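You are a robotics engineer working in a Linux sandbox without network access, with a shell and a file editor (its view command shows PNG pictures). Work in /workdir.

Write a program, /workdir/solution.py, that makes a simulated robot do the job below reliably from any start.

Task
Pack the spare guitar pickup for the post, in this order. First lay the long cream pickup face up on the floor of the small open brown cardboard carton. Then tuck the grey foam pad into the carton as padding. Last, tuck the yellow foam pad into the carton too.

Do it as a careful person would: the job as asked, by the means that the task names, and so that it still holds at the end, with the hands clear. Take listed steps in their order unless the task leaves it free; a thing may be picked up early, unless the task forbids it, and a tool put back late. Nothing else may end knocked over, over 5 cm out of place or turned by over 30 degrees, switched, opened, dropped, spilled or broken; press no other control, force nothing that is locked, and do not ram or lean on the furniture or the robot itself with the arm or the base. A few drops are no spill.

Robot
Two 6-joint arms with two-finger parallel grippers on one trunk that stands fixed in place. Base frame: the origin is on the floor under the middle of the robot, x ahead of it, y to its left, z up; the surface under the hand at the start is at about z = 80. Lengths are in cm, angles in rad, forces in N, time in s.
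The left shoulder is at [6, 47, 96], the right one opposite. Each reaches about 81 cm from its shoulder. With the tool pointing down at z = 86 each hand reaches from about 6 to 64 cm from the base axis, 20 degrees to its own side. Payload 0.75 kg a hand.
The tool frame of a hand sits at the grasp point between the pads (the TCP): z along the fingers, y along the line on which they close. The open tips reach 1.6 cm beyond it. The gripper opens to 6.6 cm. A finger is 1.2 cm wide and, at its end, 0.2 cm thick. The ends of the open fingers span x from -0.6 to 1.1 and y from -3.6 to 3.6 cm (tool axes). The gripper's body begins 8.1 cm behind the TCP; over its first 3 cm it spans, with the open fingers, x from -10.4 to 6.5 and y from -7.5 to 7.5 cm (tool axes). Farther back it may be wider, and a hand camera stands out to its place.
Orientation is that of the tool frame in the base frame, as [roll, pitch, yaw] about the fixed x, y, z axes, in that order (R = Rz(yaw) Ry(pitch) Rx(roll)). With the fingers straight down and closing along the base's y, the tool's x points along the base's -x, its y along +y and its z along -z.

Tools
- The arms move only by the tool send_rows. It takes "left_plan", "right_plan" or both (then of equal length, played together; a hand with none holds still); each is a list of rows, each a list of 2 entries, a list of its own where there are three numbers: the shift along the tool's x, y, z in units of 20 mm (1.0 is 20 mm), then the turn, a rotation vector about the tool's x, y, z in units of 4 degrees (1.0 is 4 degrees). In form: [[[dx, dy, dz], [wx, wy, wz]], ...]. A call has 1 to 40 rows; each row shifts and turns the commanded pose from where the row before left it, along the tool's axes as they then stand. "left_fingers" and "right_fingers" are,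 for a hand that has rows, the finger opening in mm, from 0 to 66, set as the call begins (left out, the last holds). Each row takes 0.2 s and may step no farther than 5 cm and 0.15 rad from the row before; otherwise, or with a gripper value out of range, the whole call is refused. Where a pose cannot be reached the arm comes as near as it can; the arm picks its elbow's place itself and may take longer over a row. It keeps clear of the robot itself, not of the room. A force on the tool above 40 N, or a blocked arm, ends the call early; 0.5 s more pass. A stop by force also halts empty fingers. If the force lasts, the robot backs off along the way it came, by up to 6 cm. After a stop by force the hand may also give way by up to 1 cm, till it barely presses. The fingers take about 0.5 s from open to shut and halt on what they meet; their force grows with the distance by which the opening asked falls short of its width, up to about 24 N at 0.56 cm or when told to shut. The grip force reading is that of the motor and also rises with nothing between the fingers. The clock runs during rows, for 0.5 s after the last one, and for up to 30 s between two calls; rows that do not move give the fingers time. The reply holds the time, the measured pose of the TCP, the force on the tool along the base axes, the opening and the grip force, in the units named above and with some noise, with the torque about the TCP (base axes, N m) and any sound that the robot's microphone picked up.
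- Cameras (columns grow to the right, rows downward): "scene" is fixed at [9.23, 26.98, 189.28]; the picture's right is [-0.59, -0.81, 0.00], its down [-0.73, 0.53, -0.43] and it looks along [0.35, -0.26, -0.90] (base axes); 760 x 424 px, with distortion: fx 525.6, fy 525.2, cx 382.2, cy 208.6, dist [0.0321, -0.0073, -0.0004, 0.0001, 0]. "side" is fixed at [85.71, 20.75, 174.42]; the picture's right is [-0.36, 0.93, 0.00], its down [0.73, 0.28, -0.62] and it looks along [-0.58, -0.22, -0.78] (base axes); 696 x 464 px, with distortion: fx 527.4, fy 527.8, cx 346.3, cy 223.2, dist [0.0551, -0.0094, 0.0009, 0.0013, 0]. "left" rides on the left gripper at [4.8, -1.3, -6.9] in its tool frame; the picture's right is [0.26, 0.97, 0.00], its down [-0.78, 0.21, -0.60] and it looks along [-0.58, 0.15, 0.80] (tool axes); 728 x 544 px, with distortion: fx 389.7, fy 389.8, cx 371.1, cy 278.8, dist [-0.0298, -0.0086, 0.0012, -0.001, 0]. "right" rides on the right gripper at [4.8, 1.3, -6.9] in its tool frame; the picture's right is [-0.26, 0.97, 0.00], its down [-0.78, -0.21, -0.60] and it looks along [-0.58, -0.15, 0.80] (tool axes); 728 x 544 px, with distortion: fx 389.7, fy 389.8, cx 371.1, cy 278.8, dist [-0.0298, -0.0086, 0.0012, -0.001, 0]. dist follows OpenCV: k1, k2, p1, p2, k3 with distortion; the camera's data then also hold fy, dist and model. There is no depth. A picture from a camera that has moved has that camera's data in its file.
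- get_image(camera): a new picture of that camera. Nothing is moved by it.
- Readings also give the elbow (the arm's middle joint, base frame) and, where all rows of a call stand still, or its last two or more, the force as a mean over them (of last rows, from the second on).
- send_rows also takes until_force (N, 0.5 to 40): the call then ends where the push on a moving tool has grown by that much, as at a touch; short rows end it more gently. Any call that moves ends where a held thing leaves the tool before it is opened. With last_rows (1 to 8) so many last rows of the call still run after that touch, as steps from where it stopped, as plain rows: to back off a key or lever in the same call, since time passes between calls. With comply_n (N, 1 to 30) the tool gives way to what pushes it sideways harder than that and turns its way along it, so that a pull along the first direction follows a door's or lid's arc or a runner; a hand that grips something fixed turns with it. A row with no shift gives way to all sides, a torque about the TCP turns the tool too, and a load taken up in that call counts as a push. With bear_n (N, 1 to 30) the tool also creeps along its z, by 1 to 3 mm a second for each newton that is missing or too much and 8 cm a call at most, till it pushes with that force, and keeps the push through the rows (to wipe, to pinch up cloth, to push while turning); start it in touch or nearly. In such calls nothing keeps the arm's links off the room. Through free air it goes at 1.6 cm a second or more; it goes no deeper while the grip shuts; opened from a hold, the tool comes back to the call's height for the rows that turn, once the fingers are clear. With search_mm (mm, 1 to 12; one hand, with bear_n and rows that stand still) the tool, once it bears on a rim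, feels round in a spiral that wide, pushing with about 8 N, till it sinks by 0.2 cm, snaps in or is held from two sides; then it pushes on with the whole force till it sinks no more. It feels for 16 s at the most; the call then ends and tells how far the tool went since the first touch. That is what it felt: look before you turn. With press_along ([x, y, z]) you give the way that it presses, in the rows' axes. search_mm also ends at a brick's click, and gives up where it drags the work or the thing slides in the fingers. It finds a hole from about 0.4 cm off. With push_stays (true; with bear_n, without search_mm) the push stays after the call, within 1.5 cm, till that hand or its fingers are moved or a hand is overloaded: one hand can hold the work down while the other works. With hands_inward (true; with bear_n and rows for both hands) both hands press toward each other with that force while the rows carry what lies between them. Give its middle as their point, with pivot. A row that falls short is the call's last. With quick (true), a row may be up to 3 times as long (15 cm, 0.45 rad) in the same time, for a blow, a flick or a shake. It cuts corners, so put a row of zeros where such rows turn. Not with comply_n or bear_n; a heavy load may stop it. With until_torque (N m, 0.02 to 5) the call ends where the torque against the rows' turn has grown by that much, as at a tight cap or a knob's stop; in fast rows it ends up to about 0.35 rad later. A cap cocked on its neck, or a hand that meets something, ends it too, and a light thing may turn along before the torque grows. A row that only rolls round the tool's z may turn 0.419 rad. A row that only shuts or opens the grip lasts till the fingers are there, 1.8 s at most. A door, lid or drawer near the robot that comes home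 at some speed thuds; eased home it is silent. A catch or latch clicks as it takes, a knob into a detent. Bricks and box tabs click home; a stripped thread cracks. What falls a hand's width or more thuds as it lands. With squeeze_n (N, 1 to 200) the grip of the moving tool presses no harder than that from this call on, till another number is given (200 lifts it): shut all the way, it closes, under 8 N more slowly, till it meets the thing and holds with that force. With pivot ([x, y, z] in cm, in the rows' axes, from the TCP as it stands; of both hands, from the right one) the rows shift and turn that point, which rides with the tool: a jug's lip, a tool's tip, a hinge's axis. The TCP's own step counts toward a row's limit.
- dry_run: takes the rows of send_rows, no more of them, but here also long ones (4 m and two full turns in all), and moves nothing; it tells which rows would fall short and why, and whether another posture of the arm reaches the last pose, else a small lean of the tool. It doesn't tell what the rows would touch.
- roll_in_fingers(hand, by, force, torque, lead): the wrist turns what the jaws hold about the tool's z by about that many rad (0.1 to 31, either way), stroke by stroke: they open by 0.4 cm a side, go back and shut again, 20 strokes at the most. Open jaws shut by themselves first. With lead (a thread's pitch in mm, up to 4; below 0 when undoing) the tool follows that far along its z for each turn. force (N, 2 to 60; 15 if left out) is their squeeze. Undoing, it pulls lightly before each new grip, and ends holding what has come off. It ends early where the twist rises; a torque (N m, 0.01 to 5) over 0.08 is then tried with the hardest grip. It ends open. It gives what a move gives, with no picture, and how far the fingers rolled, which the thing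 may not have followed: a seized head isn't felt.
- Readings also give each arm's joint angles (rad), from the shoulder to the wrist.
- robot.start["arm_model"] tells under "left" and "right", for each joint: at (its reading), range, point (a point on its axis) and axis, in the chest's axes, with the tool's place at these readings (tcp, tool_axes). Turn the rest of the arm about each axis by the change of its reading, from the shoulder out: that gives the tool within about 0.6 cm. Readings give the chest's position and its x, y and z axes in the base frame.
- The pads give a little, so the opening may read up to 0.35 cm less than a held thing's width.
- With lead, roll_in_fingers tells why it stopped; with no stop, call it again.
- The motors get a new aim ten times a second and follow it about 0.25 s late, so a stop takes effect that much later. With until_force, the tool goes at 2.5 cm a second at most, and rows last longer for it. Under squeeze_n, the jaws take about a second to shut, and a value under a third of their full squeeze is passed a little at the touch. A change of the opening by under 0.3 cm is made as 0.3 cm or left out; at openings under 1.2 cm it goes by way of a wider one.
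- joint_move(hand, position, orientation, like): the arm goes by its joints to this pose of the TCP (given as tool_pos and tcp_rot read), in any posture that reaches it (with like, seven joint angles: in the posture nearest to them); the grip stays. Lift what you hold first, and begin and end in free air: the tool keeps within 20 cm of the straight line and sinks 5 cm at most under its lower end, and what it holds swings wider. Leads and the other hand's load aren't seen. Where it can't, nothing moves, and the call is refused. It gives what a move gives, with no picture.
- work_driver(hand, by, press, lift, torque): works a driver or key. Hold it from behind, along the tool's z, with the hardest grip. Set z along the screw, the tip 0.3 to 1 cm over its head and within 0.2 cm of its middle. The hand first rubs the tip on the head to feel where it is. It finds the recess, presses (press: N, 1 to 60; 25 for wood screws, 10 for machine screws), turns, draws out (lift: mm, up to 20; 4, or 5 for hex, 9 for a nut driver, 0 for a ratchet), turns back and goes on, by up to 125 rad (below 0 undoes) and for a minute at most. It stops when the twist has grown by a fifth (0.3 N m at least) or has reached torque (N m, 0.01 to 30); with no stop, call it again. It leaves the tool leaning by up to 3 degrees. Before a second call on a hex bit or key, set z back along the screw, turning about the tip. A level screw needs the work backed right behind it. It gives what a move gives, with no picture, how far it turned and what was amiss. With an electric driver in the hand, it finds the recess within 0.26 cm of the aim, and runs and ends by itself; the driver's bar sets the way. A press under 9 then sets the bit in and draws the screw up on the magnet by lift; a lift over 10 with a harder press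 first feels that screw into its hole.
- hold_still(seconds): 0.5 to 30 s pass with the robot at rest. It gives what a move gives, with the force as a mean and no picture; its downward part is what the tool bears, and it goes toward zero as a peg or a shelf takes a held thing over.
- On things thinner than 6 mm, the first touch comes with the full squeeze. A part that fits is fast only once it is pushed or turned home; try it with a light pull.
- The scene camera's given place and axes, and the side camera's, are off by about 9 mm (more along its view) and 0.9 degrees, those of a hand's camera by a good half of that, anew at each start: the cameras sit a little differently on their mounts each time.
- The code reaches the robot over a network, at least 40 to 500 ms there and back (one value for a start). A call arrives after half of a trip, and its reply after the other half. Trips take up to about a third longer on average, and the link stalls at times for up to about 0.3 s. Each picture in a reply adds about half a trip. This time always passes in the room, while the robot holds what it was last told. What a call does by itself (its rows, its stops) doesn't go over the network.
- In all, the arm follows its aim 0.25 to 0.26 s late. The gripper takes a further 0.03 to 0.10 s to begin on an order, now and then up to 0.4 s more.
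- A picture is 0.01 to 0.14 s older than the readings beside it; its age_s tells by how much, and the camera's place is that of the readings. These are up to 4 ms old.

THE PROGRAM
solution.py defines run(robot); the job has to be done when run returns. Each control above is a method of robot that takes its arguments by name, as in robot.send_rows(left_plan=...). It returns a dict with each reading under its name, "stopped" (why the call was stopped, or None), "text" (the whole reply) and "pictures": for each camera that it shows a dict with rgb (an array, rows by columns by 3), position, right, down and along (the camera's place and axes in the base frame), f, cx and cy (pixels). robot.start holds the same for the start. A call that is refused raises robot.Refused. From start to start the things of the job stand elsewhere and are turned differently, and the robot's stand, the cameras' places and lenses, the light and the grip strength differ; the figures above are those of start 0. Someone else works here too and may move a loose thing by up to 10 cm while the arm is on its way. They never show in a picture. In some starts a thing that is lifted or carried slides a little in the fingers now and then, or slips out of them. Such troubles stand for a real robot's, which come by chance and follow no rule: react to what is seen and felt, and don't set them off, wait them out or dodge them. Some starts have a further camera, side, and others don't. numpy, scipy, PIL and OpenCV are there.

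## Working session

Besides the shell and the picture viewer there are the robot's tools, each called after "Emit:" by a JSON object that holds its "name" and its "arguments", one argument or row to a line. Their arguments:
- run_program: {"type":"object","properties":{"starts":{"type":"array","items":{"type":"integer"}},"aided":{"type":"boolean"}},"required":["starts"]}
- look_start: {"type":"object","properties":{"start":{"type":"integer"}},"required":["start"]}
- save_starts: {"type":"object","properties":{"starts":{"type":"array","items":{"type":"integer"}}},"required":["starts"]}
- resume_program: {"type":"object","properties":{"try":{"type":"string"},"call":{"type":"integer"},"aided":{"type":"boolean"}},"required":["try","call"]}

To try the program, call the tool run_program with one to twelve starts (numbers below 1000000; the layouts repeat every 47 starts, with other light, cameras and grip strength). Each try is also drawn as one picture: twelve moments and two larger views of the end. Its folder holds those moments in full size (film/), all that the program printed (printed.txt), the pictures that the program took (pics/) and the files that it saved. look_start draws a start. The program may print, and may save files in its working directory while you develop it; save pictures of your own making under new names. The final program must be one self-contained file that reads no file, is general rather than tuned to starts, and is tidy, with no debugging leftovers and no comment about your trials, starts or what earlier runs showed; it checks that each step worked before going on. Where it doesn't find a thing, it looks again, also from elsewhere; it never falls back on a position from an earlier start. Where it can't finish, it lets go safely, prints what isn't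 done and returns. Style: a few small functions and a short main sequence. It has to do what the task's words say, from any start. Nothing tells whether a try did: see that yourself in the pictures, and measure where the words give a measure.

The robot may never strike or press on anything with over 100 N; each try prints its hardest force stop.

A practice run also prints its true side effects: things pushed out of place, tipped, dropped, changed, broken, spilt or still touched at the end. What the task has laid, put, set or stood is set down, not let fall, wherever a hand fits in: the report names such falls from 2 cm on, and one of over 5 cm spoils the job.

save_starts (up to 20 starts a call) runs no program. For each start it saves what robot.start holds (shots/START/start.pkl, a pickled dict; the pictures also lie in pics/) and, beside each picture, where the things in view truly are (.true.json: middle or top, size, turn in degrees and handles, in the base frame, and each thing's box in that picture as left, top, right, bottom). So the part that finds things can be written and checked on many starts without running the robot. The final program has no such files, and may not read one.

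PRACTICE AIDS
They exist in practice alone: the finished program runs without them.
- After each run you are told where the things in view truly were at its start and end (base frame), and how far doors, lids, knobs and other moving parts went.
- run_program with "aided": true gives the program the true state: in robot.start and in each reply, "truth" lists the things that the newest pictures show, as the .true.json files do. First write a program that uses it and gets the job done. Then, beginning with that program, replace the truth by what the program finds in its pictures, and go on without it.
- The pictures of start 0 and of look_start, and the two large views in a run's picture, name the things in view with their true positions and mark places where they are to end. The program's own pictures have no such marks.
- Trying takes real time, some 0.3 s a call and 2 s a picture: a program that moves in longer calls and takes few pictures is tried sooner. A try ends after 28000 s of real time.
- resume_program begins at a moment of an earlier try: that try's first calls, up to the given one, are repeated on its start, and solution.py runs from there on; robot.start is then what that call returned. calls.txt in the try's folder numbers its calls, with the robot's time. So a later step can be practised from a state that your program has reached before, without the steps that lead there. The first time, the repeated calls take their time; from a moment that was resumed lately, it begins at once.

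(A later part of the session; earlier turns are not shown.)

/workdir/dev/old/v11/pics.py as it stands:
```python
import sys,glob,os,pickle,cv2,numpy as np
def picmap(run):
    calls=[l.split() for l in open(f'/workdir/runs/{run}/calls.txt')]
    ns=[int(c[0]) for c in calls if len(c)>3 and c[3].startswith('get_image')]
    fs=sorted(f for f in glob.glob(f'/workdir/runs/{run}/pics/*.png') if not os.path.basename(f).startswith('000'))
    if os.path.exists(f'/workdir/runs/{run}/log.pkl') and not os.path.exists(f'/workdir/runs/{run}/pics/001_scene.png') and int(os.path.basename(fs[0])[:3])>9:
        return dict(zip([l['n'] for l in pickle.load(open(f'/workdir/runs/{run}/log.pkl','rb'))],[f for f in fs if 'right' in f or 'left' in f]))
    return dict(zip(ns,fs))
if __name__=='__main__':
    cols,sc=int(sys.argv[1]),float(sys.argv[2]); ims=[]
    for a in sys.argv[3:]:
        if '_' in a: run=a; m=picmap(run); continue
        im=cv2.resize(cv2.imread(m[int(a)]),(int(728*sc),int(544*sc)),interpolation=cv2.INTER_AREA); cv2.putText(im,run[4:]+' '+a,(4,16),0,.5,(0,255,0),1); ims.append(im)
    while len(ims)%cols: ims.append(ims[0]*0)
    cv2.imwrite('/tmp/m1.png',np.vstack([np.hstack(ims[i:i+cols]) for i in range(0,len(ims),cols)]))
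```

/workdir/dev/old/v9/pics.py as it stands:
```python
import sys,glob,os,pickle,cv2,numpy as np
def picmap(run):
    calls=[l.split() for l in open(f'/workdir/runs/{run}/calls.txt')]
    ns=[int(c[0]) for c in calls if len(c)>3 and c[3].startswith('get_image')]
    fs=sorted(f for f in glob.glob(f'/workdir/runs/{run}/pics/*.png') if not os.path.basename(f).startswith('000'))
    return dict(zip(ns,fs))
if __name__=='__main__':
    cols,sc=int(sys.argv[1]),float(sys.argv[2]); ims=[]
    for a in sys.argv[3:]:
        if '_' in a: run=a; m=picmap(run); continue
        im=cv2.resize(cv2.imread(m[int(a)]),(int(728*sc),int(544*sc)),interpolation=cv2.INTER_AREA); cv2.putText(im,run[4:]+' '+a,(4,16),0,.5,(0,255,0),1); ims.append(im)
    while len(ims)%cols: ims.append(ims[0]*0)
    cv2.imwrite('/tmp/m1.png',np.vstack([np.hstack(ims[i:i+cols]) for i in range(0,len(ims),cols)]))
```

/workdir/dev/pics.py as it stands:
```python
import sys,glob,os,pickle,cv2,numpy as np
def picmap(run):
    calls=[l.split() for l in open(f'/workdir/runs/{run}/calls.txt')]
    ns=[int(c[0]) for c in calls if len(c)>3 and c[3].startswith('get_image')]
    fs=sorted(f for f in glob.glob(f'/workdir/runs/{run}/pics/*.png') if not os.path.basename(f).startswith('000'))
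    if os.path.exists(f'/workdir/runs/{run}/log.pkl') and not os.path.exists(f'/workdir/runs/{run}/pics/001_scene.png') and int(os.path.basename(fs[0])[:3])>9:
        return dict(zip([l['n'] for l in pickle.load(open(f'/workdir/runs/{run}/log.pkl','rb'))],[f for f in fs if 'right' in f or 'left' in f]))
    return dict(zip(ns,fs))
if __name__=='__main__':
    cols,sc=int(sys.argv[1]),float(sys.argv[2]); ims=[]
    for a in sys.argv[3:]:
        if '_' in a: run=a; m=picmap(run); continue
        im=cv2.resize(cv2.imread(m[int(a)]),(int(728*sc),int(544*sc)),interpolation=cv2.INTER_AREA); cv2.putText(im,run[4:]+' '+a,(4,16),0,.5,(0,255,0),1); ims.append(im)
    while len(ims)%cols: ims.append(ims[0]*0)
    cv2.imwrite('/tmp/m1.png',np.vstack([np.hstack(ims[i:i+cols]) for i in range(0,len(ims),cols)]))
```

View /tmp/m1.png

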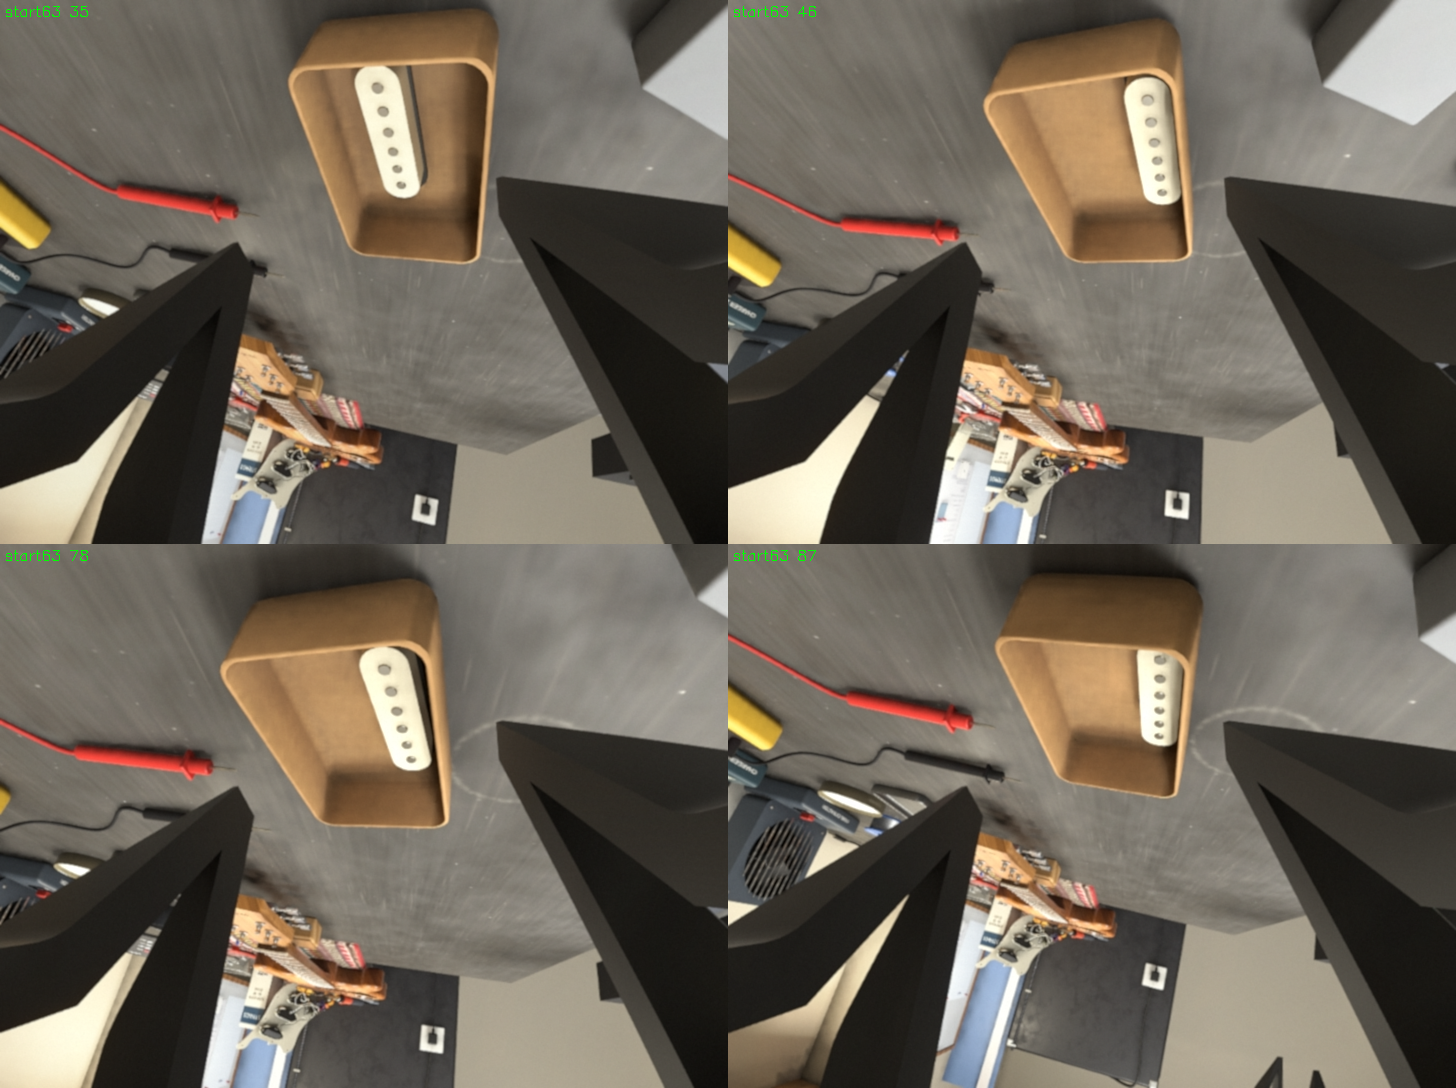

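```bash
cd /workdir; awk -F'[# ]' '$2>=36 && $2<=100' runs/051_start29/log.txt | cut -c1-200; grep -n "TRUTH" runs/051_start29/log.txt | awk -F'TRUTH' '{split($1,a," "); print a[1], substr($2,1,32)}' | tr '\n' ';'
```

```text
#36 t55    fit rec pickup [29.36 -9.72 80.27] yaw -103 tilt 1.1 e1.00 s1.00 seen1.00 col0.95
#38 t57    hold pickup [-0.07  0.01 -0.05] [-1. -1. -1.] e1.00 s1.00 col0.62 in_hand [ 0.78 -0.    2.33] true [1.24 0.04 1.75] 1
#39 t59    l to [ 29.47 -10.3   86.  ] err [-0.26  0.71 -2.12] rot 2.7 tilt 15 F [ -0.   4. -10.] o 1.75 8.2
#40 t59    hold pickup [-0.31 -0.15  0.27] [-4.  1.  0.] e1.00 s0.96 col0.68 in_hand [ 0.78 -0.    2.33] true [1.24 0.1  1.8 ] 1
#40 t59 == put_in pickup 
#40 t59 == hover left  
#41 t62    l to [46.99  1.7  86.35] err [-0.18  0.34 -1.14] rot 1.1 tilt 14 F [-14.  13.  -5.] o 1.75 8.3
#42 t62    hold pickup [-0.2   0.05 -0.06] [ 5. -3. -1.] e0.73 s0.89 col0.55 in_hand [ 1.01 -0.    1.99] true [1.02 0.14 1.66] 2
#42 t62    fit hover carton [47.15  1.83 80.01] yaw -69 tilt 0.0 e0.00 s0.00 seen0.38
#43 t64    l to [36.83  3.49 93.05] err [-0.03  0.02  0.42] rot 0.5 tilt 14 F [ 15. -20.   0.] o 1.75 8.3
#44 t64    hold pickup [-0.19  0.06 -0.06] [ 5. -3. -1.] e0.68 s0.88 col0.63 in_hand [ 1.01 -0.    1.99] true [1.05 0.25 1.79] 2
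#44 t64    fit rec carton None
#44 t64 >> Trying again: the carton is not where it was
#44 t64 == recover
#45 t65    l to [36.8   3.51 93.47] err [-0.03  0.02  0.01] rot 0.0 tilt 14 F [ 14. -18.   0.] o 1.75 8.3
#45 t65 == set_down left  
#46 t68    l to [ 29.22 -10.28  86.37] err [-0.03 -0.06 -0.01] rot 0.3 tilt 14 F [-13.  30.  -3.] o 1.75 8.2
#47 t69    l to [ 29.22 -10.28  82.07] err [ 0.37 -0.37  0.37] rot 0.9 tilt 14 F [ 3. -7.  6.] o 1.75 8.8
#48 t71    l to [ 29.22 -10.28  80.77] err [ 0.23 -0.14  0.25] rot 1.0 tilt 14 F [ 10. -20.   9.] o 1.77 8.4
#50 t73    pic o 3.46 TRUTH carton [51.7 -1.9] -93 z81.8 [[29.7, -9.5, 80.7], 0]
#51 t75    l to [ 29.45 -10.34  88.  ] err [-0.1  -0.04  0.17] rot 0.4 tilt 15 F [-2.  4. -8.] o 3.46 0.1
#52 t76    l to [ 29.34 -10.37  88.17] err [-0.   -0.01  0.11] rot 0.1 tilt 15 F [-1.  2. -9.] o 3.46 0.0
#52 t76 == survey pickup
#53 t79    l to [45.41  5.47 90.43] err [-0.24 -0.3   0.6 ] rot 1.0 tilt 10 F [ 7. -7. -6.] o 6.59 0.0
#54 t79    fit rec carton [52.03 -2.58 79.92] yaw -92 tilt 1.0 e1.00 s1.00 seen0.93 col0.95
#55 t81    l to [52.06  1.54 90.39] err [ 0.28 -0.39  1.07] rot 1.9 tilt 27 F [ 4. -4.  5.] o 6.59 0.0
#56 t81    fit rec carton [51.81 -2.01 80.28] yaw -92 tilt 0.6 e1.00 s1.00 seen0.76 col0.99
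#57 t86    l to [ 23.99  50.01 100.  ] err [-0.73 -0.56 -0.46] rot 1.7 tilt 0 F [12.  1.  3.] o 6.59 0.0
#58 t90    r to [50.57 -7.51 89.84] err [-0.08 -0.09 -0.75] rot 0.5 tilt 21 F [-20. -16.  -2.] o 6.59 0.0
#59 t90    fit rec carton [51.66 -2.04 79.85] yaw 88 tilt 1.5 e1.00 s1.00 seen1.00 col1.00
#59 t90    fit rec pickup None
#59 t90    lying pickup None droop [ 1.09 -0.52  0.  ] TRUTH carton [51.7 -1.9] 87 z81.8
#59 t90 == fetch pickup
#60 t94    r to [ 28.19 -15.03  89.93] err [0.08 0.13 0.82] rot 1.2 tilt 20 F [12. 12. -1.] o 6.59 0.1
#61 t94    fit rec pickup [29.46 -9.52 79.89] yaw 77 tilt 1.0 e1.00 s1.00 seen1.00 col0.77
#61 t94 == pick_up right pickup 
#62 t96    r to [ 28.94 -11.83  86.89] err [-0.33 -0.42 -0.39] rot 0.8 tilt 20 F [ -8. -12.   0.] o 6.59 0.0
#63 t96    fit rec pickup [29.62 -9.62 79.86] yaw 77 tilt 0.2 e1.00 s1.00 seen1.00 col0.95
#64 t97    r to [ 29.32 -10.96  84.16] err [ 0.09 -0.02 -0.06] rot 0.3 tilt 20 F [ -8. -12.   3.] o 3.4 0.0
#65 t97    fit rec pickup [29.71 -9.71 79.92] yaw 77 tilt 0.2 e1.00 s1.00 seen1.00 col0.76
#66 t99    r to [29.71 -9.71 80.42] err [0.14 0.12 0.03] rot 0.5 tilt 20 F [ -8. -11.   5.] o 3.4 0.0
#67 t99    fit rec pickup [29.87 -9.66 79.84] yaw 77 tilt 0.5 e1.00 s1.00 seen1.00 col0.81
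#69 t101    hold pickup [-0.07  0.01 -0.01] [ 1. -0.  0.] e1.00 s1.00 col0.68 in_hand [ 0.6  -0.    2.14] true [0.17 0.19 1.32] 0
#70 t103    r to [29.88 -9.51 86.  ] err [ 0.28 -0.01  0.28] rot 0.9 tilt 20 F [ 4.  4. -8.] o 1.75 8.1
#71 t103    hold pickup [-0.21  0.09 -0.01] [ 2.  0. -1.] e1.00 s1.00 col0.56 in_hand [ 0.6  -0.    2.14] true [0.32 0.15 1.48] 2
#71 t103 == put_in pickup 
#71 t103 == hover right  
#72 t106    r to [51.47 -2.11 86.4 ] err [-0.15  0.07 -0.36] rot 0.7 tilt 26 F [-26. -19.  -2.] o 1.75 7.6
#73 t106    hold pickup [-0.09 -0.01 -0.04] [-3. -1. -1.] e0.55 s0.92 col0.46 in_hand [0.81 0.   2.08] true [0.32 0.13 1.65] 6
#73 t106    fit hover carton [51.7  -2.06 79.96] yaw 89 tilt 0.7 e0.00 s1.00 seen0.46
#74 t107    r to [51.59 -2.35 85.1 ] err [-0.05  0.04  0.01] rot 0.5 tilt 26 F [21. 17.  0.] o 1.75 7.8
#75 t107    hold pickup [-0.09  0.   -0.05] [-2. -2. -1.] e0.55 s0.82 col0.46 in_hand [0.81 0.   2.08] true [0.52 0.14 1.75] 6
#75 t107    fit hover carton [51.74 -2.08 80.01] yaw 89 tilt 0.8 e0.40 s1.00 seen0.42
#76 t109    r to [51.62 -2.37 83.35] err [-0.09  0.02 -0.36] rot 0.4 tilt 26 F [6. 4. 5.] o 1.75 7.7
#77 t110    r to [51.3  -2.97 82.9 ] err [-0.31 -0.17 -1.06] rot 0.8 tilt 26 F [13. 12. -7.] o 1.75 7.5
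#78 t112    r to [51.3  -2.97 81.1 ] err [0.02 0.01 0.39] rot 0.6 tilt 26 F [-6. -4.  4.] o 1.75 8.3
#79 t112    pic o 1.75 TRUTH carton [51.7 -2. ] 87 z81.8 | pick [-1.02  0.45] z81.5 yaw0 top82.6 5 [[51.2, -3.0, 81.5], 5]
#79 t112 == let_go right   
#80 t114    r to [51.3  -2.97 81.1 ] err [0.05 0.01 0.3 ] rot 0.3 tilt 26 F [-24. -18.   2.] o 2.83 0.1
#81 t114    pic o 2.83 TRUTH carton [51.5 -2.1] 87 z81.8 | pick [-0.82  0.36] z81.2 yaw0 top81.9 0 [[51.1, -2.9, 81.2], 0]
#83 t119    r to [51.07 -5.36 86.01] err [0.28 0.21 0.3 ] rot 0.6 tilt 26 F [23. 18. -4.] o 2.53 0.0
#84 t119    pic o 2.53 TRUTH carton [51.3 -2.2] 86 z81.8 | pick [-0.93  0.34] z81.2 yaw0 top81.9 0 [[50.9, -3.1, 81.2], 0]
#84 t119 == survey pickup
#85 t120    r to [50.54 -7.48 89.54] err [0.21 0.13 0.36] rot 0.6 tilt 21 F [23. 18. -0.] o 6.54 0.1
#86 t120    fit rec carton [51.15 -2.13 79.95] yaw 87 tilt 0.5 e1.00 s1.00 seen1.00 col0.94
#86 t120    fit rec pickup [50.72 -2.95 80.3 ] yaw 87 tilt 1.7 e1.00 s1.00 seen1.00 col0.77
#86 t120    lying pickup (array([-0.92,  0.37,  0.31]), array([2., 1.])) droop [ 1.45 -0.75  0.  ] TRUTH carton [51.3 -2.2] 86 z81.8 | pick [-0.93  0.34] z81.2 yaw0 top81.9 0
#86 t120 == spread 
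#87 t124    r to [52.82 -2.   84.49] err [-0.   -0.05  0.3 ] rot 0.3 tilt 25 F [-23. -21.  -1.] o 0.0 16.5
#88 t125    r to [52.82 -2.   81.1 ] err [0.15 0.11 0.09] rot 0.1 tilt 23 F [-25. -22.   0.] o 0.0 16.4
#89 t127    r to [52.03 -1.95 81.1 ] err [-0.03  0.02 -0.09] rot 0.4 tilt 23 F [26. 22. -4.] o 0.0 16.4
#91 t128    pic o 2.96 TRUTH carton [50.9 -2.1] 87 z81.8 | pick [-0.92  2.25] z81.2 yaw-1 top82.0 3 
#93 t132    r to [51.91 -1.94 87.  ] err [-0.31 -0.16 -0.69] rot 0.9 tilt 22 F [-3. -3. -9.] o 1.39 0.0
#93 t132 == survey pickup
#94 t134    r to [50.05 -7.42 89.56] err [0.14 0.18 0.14] rot 0.6 tilt 21 F [22. 18.  1.] o 6.59 0.0
#95 t134    fit rec carton [50.76 -1.89 80.02] yaw 88 tilt 0.1 e1.00 s1.00 seen1.00 col0.96
#95 t134    fit rec pickup [48.47 -2.7  80.23] yaw 87 tilt 2.1 e1.00 s1.00 seen1.00 col0.67
#95 t134    lying pickup (array([-0.92,  2.26,  0.2 ]), array([2., 1.])) droop [ 1.46 -0.85  0.  ] TRUTH carton [50.9 -2.1] 87 z81.8 | pick [-0.92  2.25] z81.2 yaw-1 top81.9 0
#95 t134 == survey grey pad
#96 t135    r to [49.75 -7.   89.77] err [ 0.04 -0.05  0.44] rot 0.4 tilt 19 F [-21. -17.  -3.] o 6.59 0.1
#97 t135    fit rec carton [50.72 -1.87 79.99] yaw 88 tilt 0.1 e1.00 s1.00 seen1.00 col0.95
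#97 t135 == fetch grey pad
#98 t140    r to [ 23.99 -49.99 100.  ] err [-0.36  0.23  0.21] rot 1.9 tilt 0 F [12.  0.  4.] o 6.59 0.1
28:#26  carton [43.3 -3.8] -66 z81.8 [[;58:#50  carton [51.7 -1.9] -93 z81.8 [[;70:#59  carton [51.7 -1.9] 87 z81.8;95:#79  carton [51.7 -2. ] 87 z81.8 | p;98:#81  carton [51.5 -2.1] 87 z81.8 | p;100:#84  carton [51.3 -2.2] 86 z81.8 | p;105:#86  carton [51.3 -2.2] 86 z81.8 | p;110:#91  carton [50.9 -2.1] 87 z81.8 | p;116:#95  carton [50.9 -2.1] 87 z81.8 | p;140:#117  carton [50.9 -2.1] 87 z81.8 | p;168:#141  carton [50.9 -2.3] 86 z81.8 | p;171:#143  carton [50.6 -2.5] 88 z81.8 | p;173:#146  carton [50.3 -2.6] 87 z81.8 | p;175:#148  carton [50.7 -2.8] 89 z81.8 | p;177:#151  carton [50.7 -2.8] 89 z81.8 | p;182:#153  carton [50.7 -2.8] 89 z81.8 | p;216:#179  carton [50.7 -2.8] 89 z81.8 | p;219:#181  carton [50.5 -2.7] 89 z81.8 | p;221:#184  carton [50.4 -2.9] 90 z81.8 | p;226:#186  carton [50.4 -2.9] 90 z81.8 | p;232:#190  carton [50.3 -2.9] 90 z81.8 | p;238:#193  carton [50.2 -2.8] 91 z81.8 | p;241:#193  carton [50.2 -2.8] 91 z81.8 | p;
```

```bash
cd /workdir; awk -F'[# ]' '$2>=118' runs/051_start85/log.txt | cut -c1-250
```

```text
#118 t152    l to [35.19 17.71 84.37] err [ 0.06 -0.03  0.01] rot 0.4 tilt 14 F [-10.   8.   0.] o 6.01 0.1
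#119 t152    pic o 6.01 TRUTH carton [32.9 19.6] -23 z81.8 | pick [-1.07  2.26] z81.1 yaw-1 top81.9 0 | grey [-2.17 -1.03] z81.8 yaw4 top83.2  | yell [ 3.77 -0.68] z82.5 yaw-0 top84.7  
#121 t156    l to [35.38 18.3  86.86] err [-0.08 -0.11 -0.21] rot 0.6 tilt 14 F [ -2.   0. -10.] o 5.7 0.1
#122 t156    pic o 5.7 TRUTH carton [32.9 19.6] -23 z81.8 | pick [-1.07  2.26] z81.1 yaw-1 top81.9 0 | grey [-2.17 -1.03] z81.8 yaw4 top83.2  | yell [ 3.77 -0.68] z82.5 yaw0 top84.7  
#122 t156 == survey yellow pad
#123 t158    l to [29.94 20.23 91.86] err [ 0.03 -0.31  0.08] rot 1.0 tilt 0 F [ 11. -10.  -2.] o 6.6 0.1
#124 t158    fit rec carton [32.22 19.26 80.52] yaw -19 tilt 1.4 e0.86 s1.00 seen0.97 col0.72
#124 t158    fit rec yellow pad [36.09 17.82 82.01] yaw -14 tilt 27.0 e0.92 s0.85 seen1.00 col0.57
#124 t158    lying yellow pad (array([ 4.13, -0.08,  1.49]), array([25.,  8.])) droop [5.53 2.28 0.  ] TRUTH carton [32.9 19.6] -23 z81.8 | pick [-1.07  2.26] z81.1 yaw-1 top81.9 0 | grey [-2.17 -1.03] z81.8 yaw4 top83.2  | yell [ 3.77 -0.68] z82.5 y
#124 t158 STEP look Y [ 3.77 -0.68  2.5 ] top 4.7 n [  2. -26.] 2.4x5.4 G[-2.17] | [ 4.13 -0.08  1.49] yaw 6 tilt 27.0 e0.92 s0.85 seen1.00 False
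#124 t158 == press yellow pad  
#125 t161    l to [34.6  17.9  87.02] err [-0.18  0.17 -0.12] rot 0.5 tilt 0 F [-12.  10.  -0.] o 2.36 0.0
#126 t162    l to [34.6  17.9  85.02] err [ 0.02  0.09 -0.04] rot 0.3 tilt 0 F [ 2. -3.  6.] o 2.36 0.0
#127 t164    l to [34.6  17.9  82.02] err [ 0.14 -0.06  0.25] rot 0.1 tilt 0 F [ 2. -1. 11.] o 2.36 0.1
#128 t164    pic o 2.36 TRUTH carton [33.5 19.2] -23 z81.8 | pick [-1.07  2.26] z81.1 yaw-0 top81.9 0 | grey [-1.89 -0.91] z81.8 yaw6 top83.2  | yell [ 3.69 -0.5 ] z81.7 yaw5 top83.8  
#129 t166    l to [34.74 17.84 87.  ] err [-0.01 -0.05 -0.13] rot 0.7 tilt 0 F [-1.  1. -9.] o 2.36 0.1
#129 t166 == survey yellow pad
#130 t169    l to [29.86 20.09 91.52] err [ 0.28 -0.07  0.21] rot 0.9 tilt 0 F [ 12. -10.  -1.] o 6.6 0.2
#131 t169    fit rec carton [32.97 18.95 80.4 ] yaw -19 tilt 0.1 e1.00 s1.00 seen1.00 col0.85
#131 t169    fit rec yellow pad [35.18 17.59 82.06] yaw -18 tilt 4.9 e0.89 s0.85 seen1.00 col0.85
#131 t169    lying yellow pad (array([ 2.53, -0.57,  1.67]), array([-5., -1.])) droop [5.53 2.28 0.  ] TRUTH carton [33.5 19.2] -23 z81.8 | pick [-1.07  2.26] z81.1 yaw-0 top81.9 0 | grey [-1.53 -0.76] z81.8 yaw3 top83.2  | yell [ 3.6  -0.54] z82.5 y
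#131 t169 STEP look Y [ 3.6  -0.54  2.5 ] top 4.7 n [36.  0.] 3.6x4.7 G[-1.53] | [ 2.53 -0.57  1.67] yaw 1 tilt 4.9 e0.89 s0.85 seen1.00 False
#131 t169 == press yellow pad  
#132 t171    l to [35.03 17.87 86.9 ] err [-0.18  0.12 -0.19] rot 0.3 tilt 0 F [-11.   9.   0.] o 2.42 0.2
#133 t173    l to [35.03 17.87 84.9 ] err [-0.08  0.1  -0.18] rot 0.3 tilt 0 F [-2.  0.  4.] o 2.42 0.0
#134 t174    l to [35.03 17.87 81.9 ] err [ 0.16 -0.14  0.42] rot 0.2 tilt 0 F [ 2. -3. 11.] o 2.42 0.0
#135 t174    pic o 2.42 TRUTH carton [33.9 18.9] -23 z81.8 | pick [-1.07  2.26] z81.1 yaw-0 top81.9 0 | grey [-1.62 -0.8 ] z81.8 yaw3 top83.3  | yell [ 3.56 -0.45] z81.7 yaw5 top83.7  
#136 t177    l to [35.19 17.73 87.  ] err [ 0.03 -0.05  0.03] rot 0.4 tilt 0 F [-2.  1. -9.] o 2.42 0.0
#136 t177 == survey yellow pad
#137 t179    l to [30.6  19.75 91.4 ] err [ 0.16 -0.11  0.22] rot 0.8 tilt 0 F [ 11. -11.  -2.] o 6.57 0.1
#138 t179    fit rec carton [33.42 18.68 80.43] yaw -18 tilt 0.0 e1.00 s1.00 seen1.00 col0.83
#138 t179    fit rec yellow pad [35.3  17.49 82.03] yaw -19 tilt 13.0 e0.98 s0.81 seen1.00 col1.00
#138 t179    lying yellow pad (array([ 2.17, -0.53,  1.61]), array([-13.,  -1.])) droop [5.53 2.28 0.  ] TRUTH carton [34.  18.9] -23 z81.8 | pick [-1.16  2.22] z81.1 yaw-0 top81.9 0 | grey [-2.2  -0.71] z81.8 yaw4 top83.2  | yell [ 3.46 -0.48] z82.6
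#138 t179 STEP look Y [ 3.46 -0.48  2.6 ] top 4.7 n [28.  0.] 3.6x4.7 G[-2.2] | [ 2.17 -0.53  1.61] yaw -1 tilt 13.0 e0.98 s0.81 seen1.00 False
#138 t179 == press yellow pad  
#139 t182    l to [35.17 17.62 86.93] err [-0.08  0.07 -0.03] rot 0.4 tilt 0 F [-10.   9.  -0.] o 2.39 0.0
#140 t183    l to [35.17 17.62 84.93] err [ 0.16 -0.13  0.12] rot 0.6 tilt 0 F [ 3. -2.  5.] o 2.39 0.0
#141 t185    l to [35.17 17.62 81.93] err [ 0.02 -0.15  0.37] rot 0.4 tilt 0 F [ 2. -3. 11.] o 2.36 0.0
#142 t185    pic o 2.36 TRUTH carton [34.  18.9] -23 z81.8 | pick [-1.07  2.26] z81.1 yaw-0 top81.9 0 | grey [-2.06 -0.77] z81.8 yaw3 top83.2  | yell [ 3.37 -0.52] z81.6 yaw2 top83.4  
#143 t187    l to [35.19 17.48 87.  ] err [-0.19  0.15 -0.28] rot 0.9 tilt 0 F [-2.  2. -8.] o 2.39 0.1
#143 t187 == survey yellow pad
#144 t190    l to [31.05 19.48 91.43] err [ 0.05 -0.01  0.13] rot 0.5 tilt 0 F [ 11. -11.  -1.] o 6.57 0.1
#145 t190    fit rec carton [33.8  18.57 80.4 ] yaw -18 tilt 0.1 e1.00 s1.00 seen1.00 col0.87
#145 t190    fit rec yellow pad [35.   17.54 82.09] yaw -20 tilt 19.3 e0.89 s0.72 seen1.00 col1.00
#145 t190    lying yellow pad (array([ 1.46, -0.61,  1.69]), array([-19.,  -3.])) droop [5.53 2.28 0.  ] TRUTH carton [34.4 18.8] -22 z81.8 | pick [-1.12  2.24] z81.1 yaw-0 top81.9 0 | grey [-1.72 -0.8 ] z82.1 yaw-0 top83.7  | yell [ 3.23 -0.53] z82.
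#145 t190 STEP look Y [ 3.23 -0.53  2.6 ] top 4.7 n [23. -0.] 4.1x4.5 G[-1.72] | [ 1.46 -0.61  1.69] yaw -2 tilt 19.3 e0.89 s0.72 seen1.00 False
#145 t190 == press yellow pad  
#146 t193    l to [36.36 17.07 86.9 ] err [-0.08 -0.01  0.05] rot 0.2 tilt 0 F [-12.   9.   0.] o 2.42 0.1
#147 t194    l to [36.36 17.07 84.9 ] err [ 0.16 -0.1   0.1 ] rot 0.6 tilt 0 F [ 2. -3.  6.] o 2.42 0.1
#148 t196    l to [36.36 17.07 81.9 ] err [ 0.05 -0.23  0.53] rot 0.5 tilt 0 F [-1. -0. 12.] o 2.39 0.0
#149 t196    pic o 2.39 TRUTH carton [34.4 18.8] -22 z81.8 | pick [-1.12  2.24] z81.1 yaw-0 top81.9 0 | grey [-1.95 -0.79] z81.8 yaw-1 top83.2  | yell [ 3.18 -0.66] z81.4 yaw3 top82.6  
#150 t198    l to [36.41 16.84 87.  ] err [-0.02  0.17 -0.33] rot 0.7 tilt 0 F [-2.  2. -8.] o 2.42 0.0
#150 t198 == survey yellow pad
#151 t201    l to [31.42 19.35 91.4 ] err [0.07 0.02 0.2 ] rot 0.6 tilt 0 F [ 11. -10.  -2.] o 6.6 0.1
#152 t201    fit rec carton [33.87 18.54 80.37] yaw -18 tilt 0.0 e1.00 s1.00 seen1.00 col0.82
#152 t201    fit rec yellow pad [35.66 17.3  81.49] yaw -18 tilt 6.6 e0.98 s0.67 seen1.00 col1.00
#152 t201    lying yellow pad (array([ 2.08, -0.64,  1.13]), array([-7., -0.])) droop [5.53 2.28 0.  ] TRUTH carton [34.4 18.8] -22 z81.8 | pick [-1.12  2.24] z81.1 yaw-0 top81.9 0 | grey [-2.13 -0.86] z81.8 yaw-1 top83.2  | yell [ 3.18 -0.66] z82.6 
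#152 t201 STEP look Y [ 3.18 -0.66  2.6 ] top 4.7 n [16.  0.] 4.1x4.5 G[-2.13] | [ 2.08 -0.64  1.13] yaw -0 tilt 6.6 e0.98 s0.67 seen1.00 False
#152 t201    fit rec grey pad [31.44 18.33 80.7 ] yaw -18 tilt 1.6 e1.00 s1.00 seen1.00 col1.00
#152 t201    lying grey pad (array([-2.25, -0.95,  0.33]), array([-2., -0.])) droop [5.53 2.28 0.  ] TRUTH carton [34.4 18.8] -22 z81.8 | pick [-1.12  2.24] z81.1 yaw-0 top81.9 0 | grey [-2.13 -0.86] z81.8 yaw-1 top83.2  | yell [ 3.18 -0.66] z82.6 ya
#152 t201 == recover
#153 t202    l to [31.49 19.37 91.61] err [-0.05  0.04  0.03] rot 0.1 tilt 1 F [11. -9. -3.] o 6.6 0.0
#154 t206    l to [ 24.    50.01 100.  ] err [-0.39 -0.11  0.02] rot 1.2 tilt 0 F [ 4. -1. -6.] o 6.6 0.0
```

```bash
cd /workdir; awk -F'[# ]' '$2>=20 && $2<=36' runs/051_start29/log.txt | cut -c1-170; echo; grep -o "^#[0-9]* .*droop \[[^]]*\]" runs/051_start85/log.txt | sed 's/ lying.*droop/ /' | tr '\n' ';'; echo; awk -F'[# ]' '$2>=84 && $2<=118' runs/051_start85/log.txt | cut -c1-235
```

```text
#20 t31    r to [ 26.26 -23.12  86.  ] err [-0.05 -0.1  -0.09] rot 0.3 tilt 0 F [ -1.  -0. -12.] o 1.75 7.7
#21 t31    hold pickup [0.01 0.01 0.07] [ 0. -0. -0.] e1.00 s1.00 col0.88 in_hand [0.18 0.   2.08] true [0.03 0.09 1.21] 1
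#21 t31 == spot right   
#21 t31    spot [29.5 -9.5] 78.21143316866373
#21 t31 == set_down right  
#22 t34    r to [29.47 -9.67 85.92] err [ 0.18 -0.26 -0.32] rot 0.7 tilt 0 F [ -9. -16.  -2.] o 1.75 8.2
#23 t36    r to [29.47 -9.67 81.62] err [ 0.13 -0.17 -0.17] rot 0.5 tilt 0 F [2. 5. 5.] o 1.75 8.8
#24 t37    r to [29.47 -9.67 80.32] err [ 0.12 -0.   -0.  ] rot 0.5 tilt 0 F [4. 3. 9.] o 1.75 8.0
#26 t39    pic o 3.44 TRUTH carton [43.3 -3.8] -66 z81.8 [[29.5, -9.2, 80.7], 0]
#27 t42    r to [29.57 -9.67 88.  ] err [-0.24  0.22 -0.23] rot 0.7 tilt 1 F [-1. -2. -9.] o 3.44 0.1
#28 t46    r to [ 23.99 -49.99 100.  ] err [-0.16  0.16  0.06] rot 1.7 tilt 0 F [ 1.  1. -9.] o 6.59 0.0
#29 t50    l to [30.44 -4.99 90.13] err [-0.2   0.02 -0.05] rot 0.3 tilt 14 F [-12.  23.  -3.] o 6.59 0.0
#30 t50    fit rec pickup [29.49 -9.78 80.25] yaw -102 tilt 1.4 e1.00 s1.00 seen1.00 col0.75
#30 t50 == pick_up left pickup 
#31 t52    l to [29.62 -8.15 87.25] err [-0.03  0.02  0.19] rot 0.1 tilt 14 F [-7. 17.  0.] o 6.59 0.1
#32 t52    fit rec pickup [29.39 -9.7  80.34] yaw -102 tilt 0.3 e1.00 s1.00 seen1.00 col0.76
#33 t54    l to [29.46 -8.75 84.64] err [ 0.1  -0.02  0.07] rot 0.2 tilt 14 F [-5.  8.  3.] o 3.4 0.1
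#34 t54    fit rec pickup [29.36 -9.74 80.33] yaw -102 tilt 0.6 e1.00 s1.00 seen1.00 col0.76
#35 t55    l to [29.36 -9.74 80.83] err [ 0.05 -0.25  0.25] rot 0.3 tilt 14 F [-12.  25.   2.] o 3.4 0.0
#36 t55    fit rec pickup [29.36 -9.72 80.27] yaw -103 tilt 1.1 e1.00 s1.00 seen1.00 col0.95

#38 t49     [5.53 2.01 0.  ];#47 t62     [5.53 2.16 0.  ];#76 t92     [5.53 2.28 0.  ];#97 t124     [5.53 2.28 0.  ];#124 t158     [5.53 2.28 0.  ];#131 t169     [5.53 2.28 0.  ];#138 t179     [5.53 2.28 0.  ];#145 t190     [5.53 2.28 0.  ];#152 t201     [5.53 2.28 0.  ];#152 t201     [5.53 2.28 0.  ];
#84 t103    fit rec yellow pad [45.89  8.74 80.29] yaw -128 tilt 1.0 e1.00 s1.00 seen1.00 col0.56
#85 t105    l to [45.89  8.74 82.09] err [ 0.17  0.24 -0.12] rot 0.3 tilt 0 F [ 4. -4.  5.] o 6.57 0.0
#86 t105    fit rec yellow pad [45.99  8.77 80.26] yaw -128 tilt 0.7 e1.00 s1.00 seen0.95 col0.55
#87 t107 TEXT stopped in row 2 (left hand): the held thing left the tool; the commanded pose is now the measured one []
#87 t107 >> Trying again: the left arm stopped: stopped in row 2 (left hand): the held thing left the tool; the commanded pose is now the measured one
#87 t107 == recover
#88 t109    l to [46.06  9.08 88.  ] err [ 0.11 -0.07  0.7 ] rot 0.8 tilt 0 F [ 2. -1. -6.] o 3.53 1.7
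#88 t109 == set_down left  
#89 t111    l to [46.03  8.91 87.5 ] err [-0.01 -0.18  0.58] rot 0.9 tilt 0 F [ 4. -5.  6.] o 3.53 2.7
#90 t112    l to [46.03  8.91 83.2 ] err [-0.1  -0.15  0.02] rot 0.2 tilt 0 F [ 4. -3.  6.] o 3.53 2.4
#91 t114    l to [46.03  8.91 81.9 ] err [0.04 0.   0.09] rot 0.2 tilt 0 F [ 4. -5.  5.] o 3.56 2.8
#93 t115    pic o 6.54 TRUTH carton [32.9 19.7] -23 z81.8 | pick [-1.03  2.17] z81.1 yaw-1 top81.9 0 | grey [-1.89 -0.91] z81.8 yaw-0 top83.2  
#94 t118    l to [46.02  8.98 88.  ] err [ 0.06  0.1  -0.1 ] rot 0.4 tilt 0 F [-3.  3. -9.] o 6.54 0.1
#95 t119    l to [46.07  9.08 88.  ] err [ 0.07 -0.03  0.14] rot 0.2 tilt 0 F [-4.  3. -8.] o 6.54 0.1
#95 t119 == survey yellow pad
#96 t124    l to [29.93 20.2  91.38] err [0.19 0.03 0.62] rot 1.4 tilt 0 F [ 12. -10.  -0.] o 6.54 0.0
#97 t124    fit rec carton [32.3  19.39 80.39] yaw -19 tilt 0.1 e1.00 s1.00 seen0.94 col0.87
#97 t124    fit rec yellow pad None
#97 t124    lying yellow pad None droop [5.53 2.28 0.  ] TRUTH carton [32.9 19.7] -23 z81.8 | pick [-1.03  2.17] z81.1 yaw-1 top81.9 0 | grey [-1.89 -0.91] z81.8 yaw-0 top83.2 
#97 t124 STEP look Y [16.41 -4.88  1.4 ] top 2.8 n [0. 0.] 3.6x4.5 G[-1.89] | None None
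#97 t124 == fetch yellow pad
#98 t129    l to [47.44 10.7  91.29] err [-0.11 -0.01 -0.32] rot 0.6 tilt 0 F [-21.  17.  -5.] o 6.54 0.0
#99 t129    fit rec yellow pad [45.66  8.42 80.45] yaw -129 tilt 2.4 e1.00 s1.00 seen1.00 col1.00
#99 t129 == pick_up left yellow pad 
#100 t131    l to [45.66  8.42 87.45] err [-0.03  0.01 -0.11] rot 0.3 tilt 0 F [ 6. -6.  6.] o 6.54 0.1
#101 t131    fit rec yellow pad [45.67  8.56 80.28] yaw -129 tilt 1.1 e1.00 s1.00 seen1.00 col0.99
#102 t133    l to [45.67  8.56 84.58] err [ 0.14 -0.01  0.09] rot 0.3 tilt 0 F [ 5. -4.  5.] o 6.54 0.1
#103 t133    fit rec yellow pad [45.77  8.6  80.28] yaw -128 tilt 1.0 e1.00 s1.00 seen1.00 col0.57
#104 t135    l to [45.77  8.6  82.08] err [ 0.01  0.03 -0.04] rot 0.2 tilt 0 F [ 4. -3.  5.] o 6.54 0.0
#105 t135    fit rec yellow pad [45.86  8.66 80.27] yaw -128 tilt 0.9 e1.00 s1.00 seen1.00 col0.55
#107 t137    hold yellow pad [-0.04  0.32  0.43] [ 3. -2.  1.] e0.85 s0.22 col0.51 in_hand [0.41 0.   3.37] true [0.67 0.16 1.93] 
#108 t140    l to [45.67  8.74 87.3 ] err [0.06 0.12 0.08] rot 0.3 tilt 0 F [-3.  3. -8.] o 3.6 2.0
#109 t140    hold yellow pad [-0.12  0.31  0.18] [ 2. -2.  0.] e0.84 s0.26 col0.45 in_hand [0.41 0.   3.37] true [0.67 0.21 2.18] 
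#109 t140 == put_in yellow pad 
#109 t140 == hover left  
#110 t145    l to [36.02 18.02 87.9 ] err [-0.1  -0.02  0.07] rot 0.6 tilt 14 F [ 14. -10.  -2.] o 3.6 2.6
#111 t145    hold yellow pad [-0.16 -0.02  0.18] [-4. -1. -1.] e0.72 s0.68 col1.00 in_hand [0.41 0.   3.37] true [0.97 0.44 2.49] 
#111 t145    fit hover carton [32.28 19.36 80.83] yaw -18 tilt 0.1 e0.00 s1.00 seen0.17
#111 t145    fit sight grey pad [0.77 0.01 0.02] yaw 0 tilt 0.0 e0.20 s1.00 seen0.21
#112 t146    l to [35.18 18.33 87.04] err [-0.08  0.09  0.23] rot 0.6 tilt 14 F [15. -9. -2.] o 3.6 2.5
#113 t146    hold yellow pad [-0.14  0.22  0.23] [-0. -3.  1.] e0.82 s0.75 col0.99 in_hand [0.41 0.   3.37] true [0.94 0.46 2.59] 
#113 t146    fit hover carton [32.32 19.47 80.86] yaw -18 tilt 0.1 e0.00 s1.00 seen0.22
#113 t146    fit sight grey pad [-0.   -0.    0.01] yaw 0 tilt 0.0 e0.00 s1.00 seen0.20
#114 t148    l to [35.22 18.46 85.27] err [-0.01 -0.14  0.26] rot 0.9 tilt 14 F [ 2. -1.  6.] o 3.6 2.3
#115 t150    l to [35.26 17.92 84.82] err [-0.08  0.03 -0.  ] rot 0.2 tilt 14 F [-10.   9.   3.] o 3.6 2.5
#116 t151    l to [35.26 17.92 84.37] err [ 0.1  -0.05  0.15] rot 0.3 tilt 14 F [-9.  6.  3.] o 3.6 2.5
#117 t151    pic o 3.6 TRUTH carton [32.9 19.6] -23 z81.8 | pick [-1.07  2.26] z81.1 yaw-1 top81.9 0 | grey [-2.03 -0.86] z81.9 yaw-1 top83.4  | yell [ 2.2  -0.59] z83.8 yaw-4 top85.7  
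#117 t151 == let_go left   
#118 t152    l to [35.19 17.71 84.37] err [ 0.06 -0.03  0.01] rot 0.4 tilt 14 F [-10.   8.   0.] o 6.01 0.1
```

```bash
cd /workdir/dev; python3 pics.py 3 0.66 051_start85 97 111 113 117 124 152; cat rp.py
```

```text
import sys,pickle,json,glob,os,cv2,numpy as np
from pics import picmap
exec(''.join(open(f).read() for f in ('vis.py','find.py','kin.py','arm.py','job.py')))
np.set_printoptions(precision=2,suppress=True,linewidth=200)
SH={s.name:s for s in (CARTON,PICKUP,GREY,YELLOW)}
NM={CARTON.name:'open screw carton',PICKUP.name:'cream spare pickup',GREY.name:'grey foam cleaning pad',YELLOW.name:'yellow foam wax applicator'}
def tpose(L,shape):
    t=L['truth'][NM[shape.name]]
    if 'corners' in t:
        c=np.array(t['corners']); a=c[1]-c[0]+c[2]-c[3]; b=c[2]-c[1]+c[3]-c[0]
        if (length(a)<length(b))!=(shape.name==YELLOW.name): a=b
        y=np.arctan2(a[1],a[0])
    else: y=np.radians(t['yaw'])
    return flat([*t['centre'][:2],t['centre'][2]-{'carton':1.8,'pickup':.7}.get(shape.name,1.4)],y)
_c={}
def looks(run):
    if run not in _c: _c[run]=({l['n']:l for l in pickle.load(open(f'/workdir/runs/{run}/log.pkl','rb'))},picmap(run))
    return _c[run][0]
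def view_of(run,n):
    L=looks(run)[n]; f=_c[run][1][n]; p=json.load(open(f[:-4]+'.json')); p['rgb']=cv2.imread(f)[...,::-1]
    v=View(p,L['at']@L['mount'])
    for s in (1,-1): v.hide(carry(L['at'],finger(FINGER_BODY,L['opening'],s)),4)
    if L['held']:
        sh=SH[L['held']]; ring=outline(sh._replace(length=sh.length+(1.4 if sh is PICKUP else .4)),24)[0]; v.hide(carry(L['at']@L['in_hand'],np.vstack([ring,ring+UP*sh.height])),6)
    return v,L
def draw(v,items,crop=None,im=None):
    im=np.ascontiguousarray((v.rgb if im is None else im).clip(0,255).astype(np.uint8)[...,::-1])
    for sh,T,col in items:
        r=outline(sh,60)[0]
        for h in (sh.height,)+((0,) if sh.solid else ()): cv2.polylines(im,[(v.project(carry(T,r+UP*h))*4).clip(-9e4,9e4).astype(np.int32)],True,col,1,cv2.LINE_AA,2)
    if crop is not None:
        c=v.project(crop[:3,3]+UP*1.5).astype(int); im=cv2.copyMakeBorder(im,400,400,400,400,cv2.BORDER_CONSTANT)[c[1]+250:c[1]+550,c[0]+250:c[0]+550]
    return im
def sheet(ims,cols,sc=1):
    ims=[cv2.resize(i,None,fx=sc,fy=sc,interpolation=cv2.INTER_AREA) for i in ims]
    while len(ims)%cols: ims.append(ims[0]*0)
    cv2.imwrite('/tmp/m1.png',np.vstack([np.hstack(ims[i:i+cols]) for i in range(0,len(ims),cols)]))
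def fs(fit): return 'None' if fit is None else '%s yaw %.0f tilt %.1f e%.2f s%.2f seen%.2f'%(fit.pose[:3,3],np.degrees(yaw_of(fit.pose)),np.degrees(tilt_of(fit.pose)),fit.ends,fit.sides,fit.seen)
```

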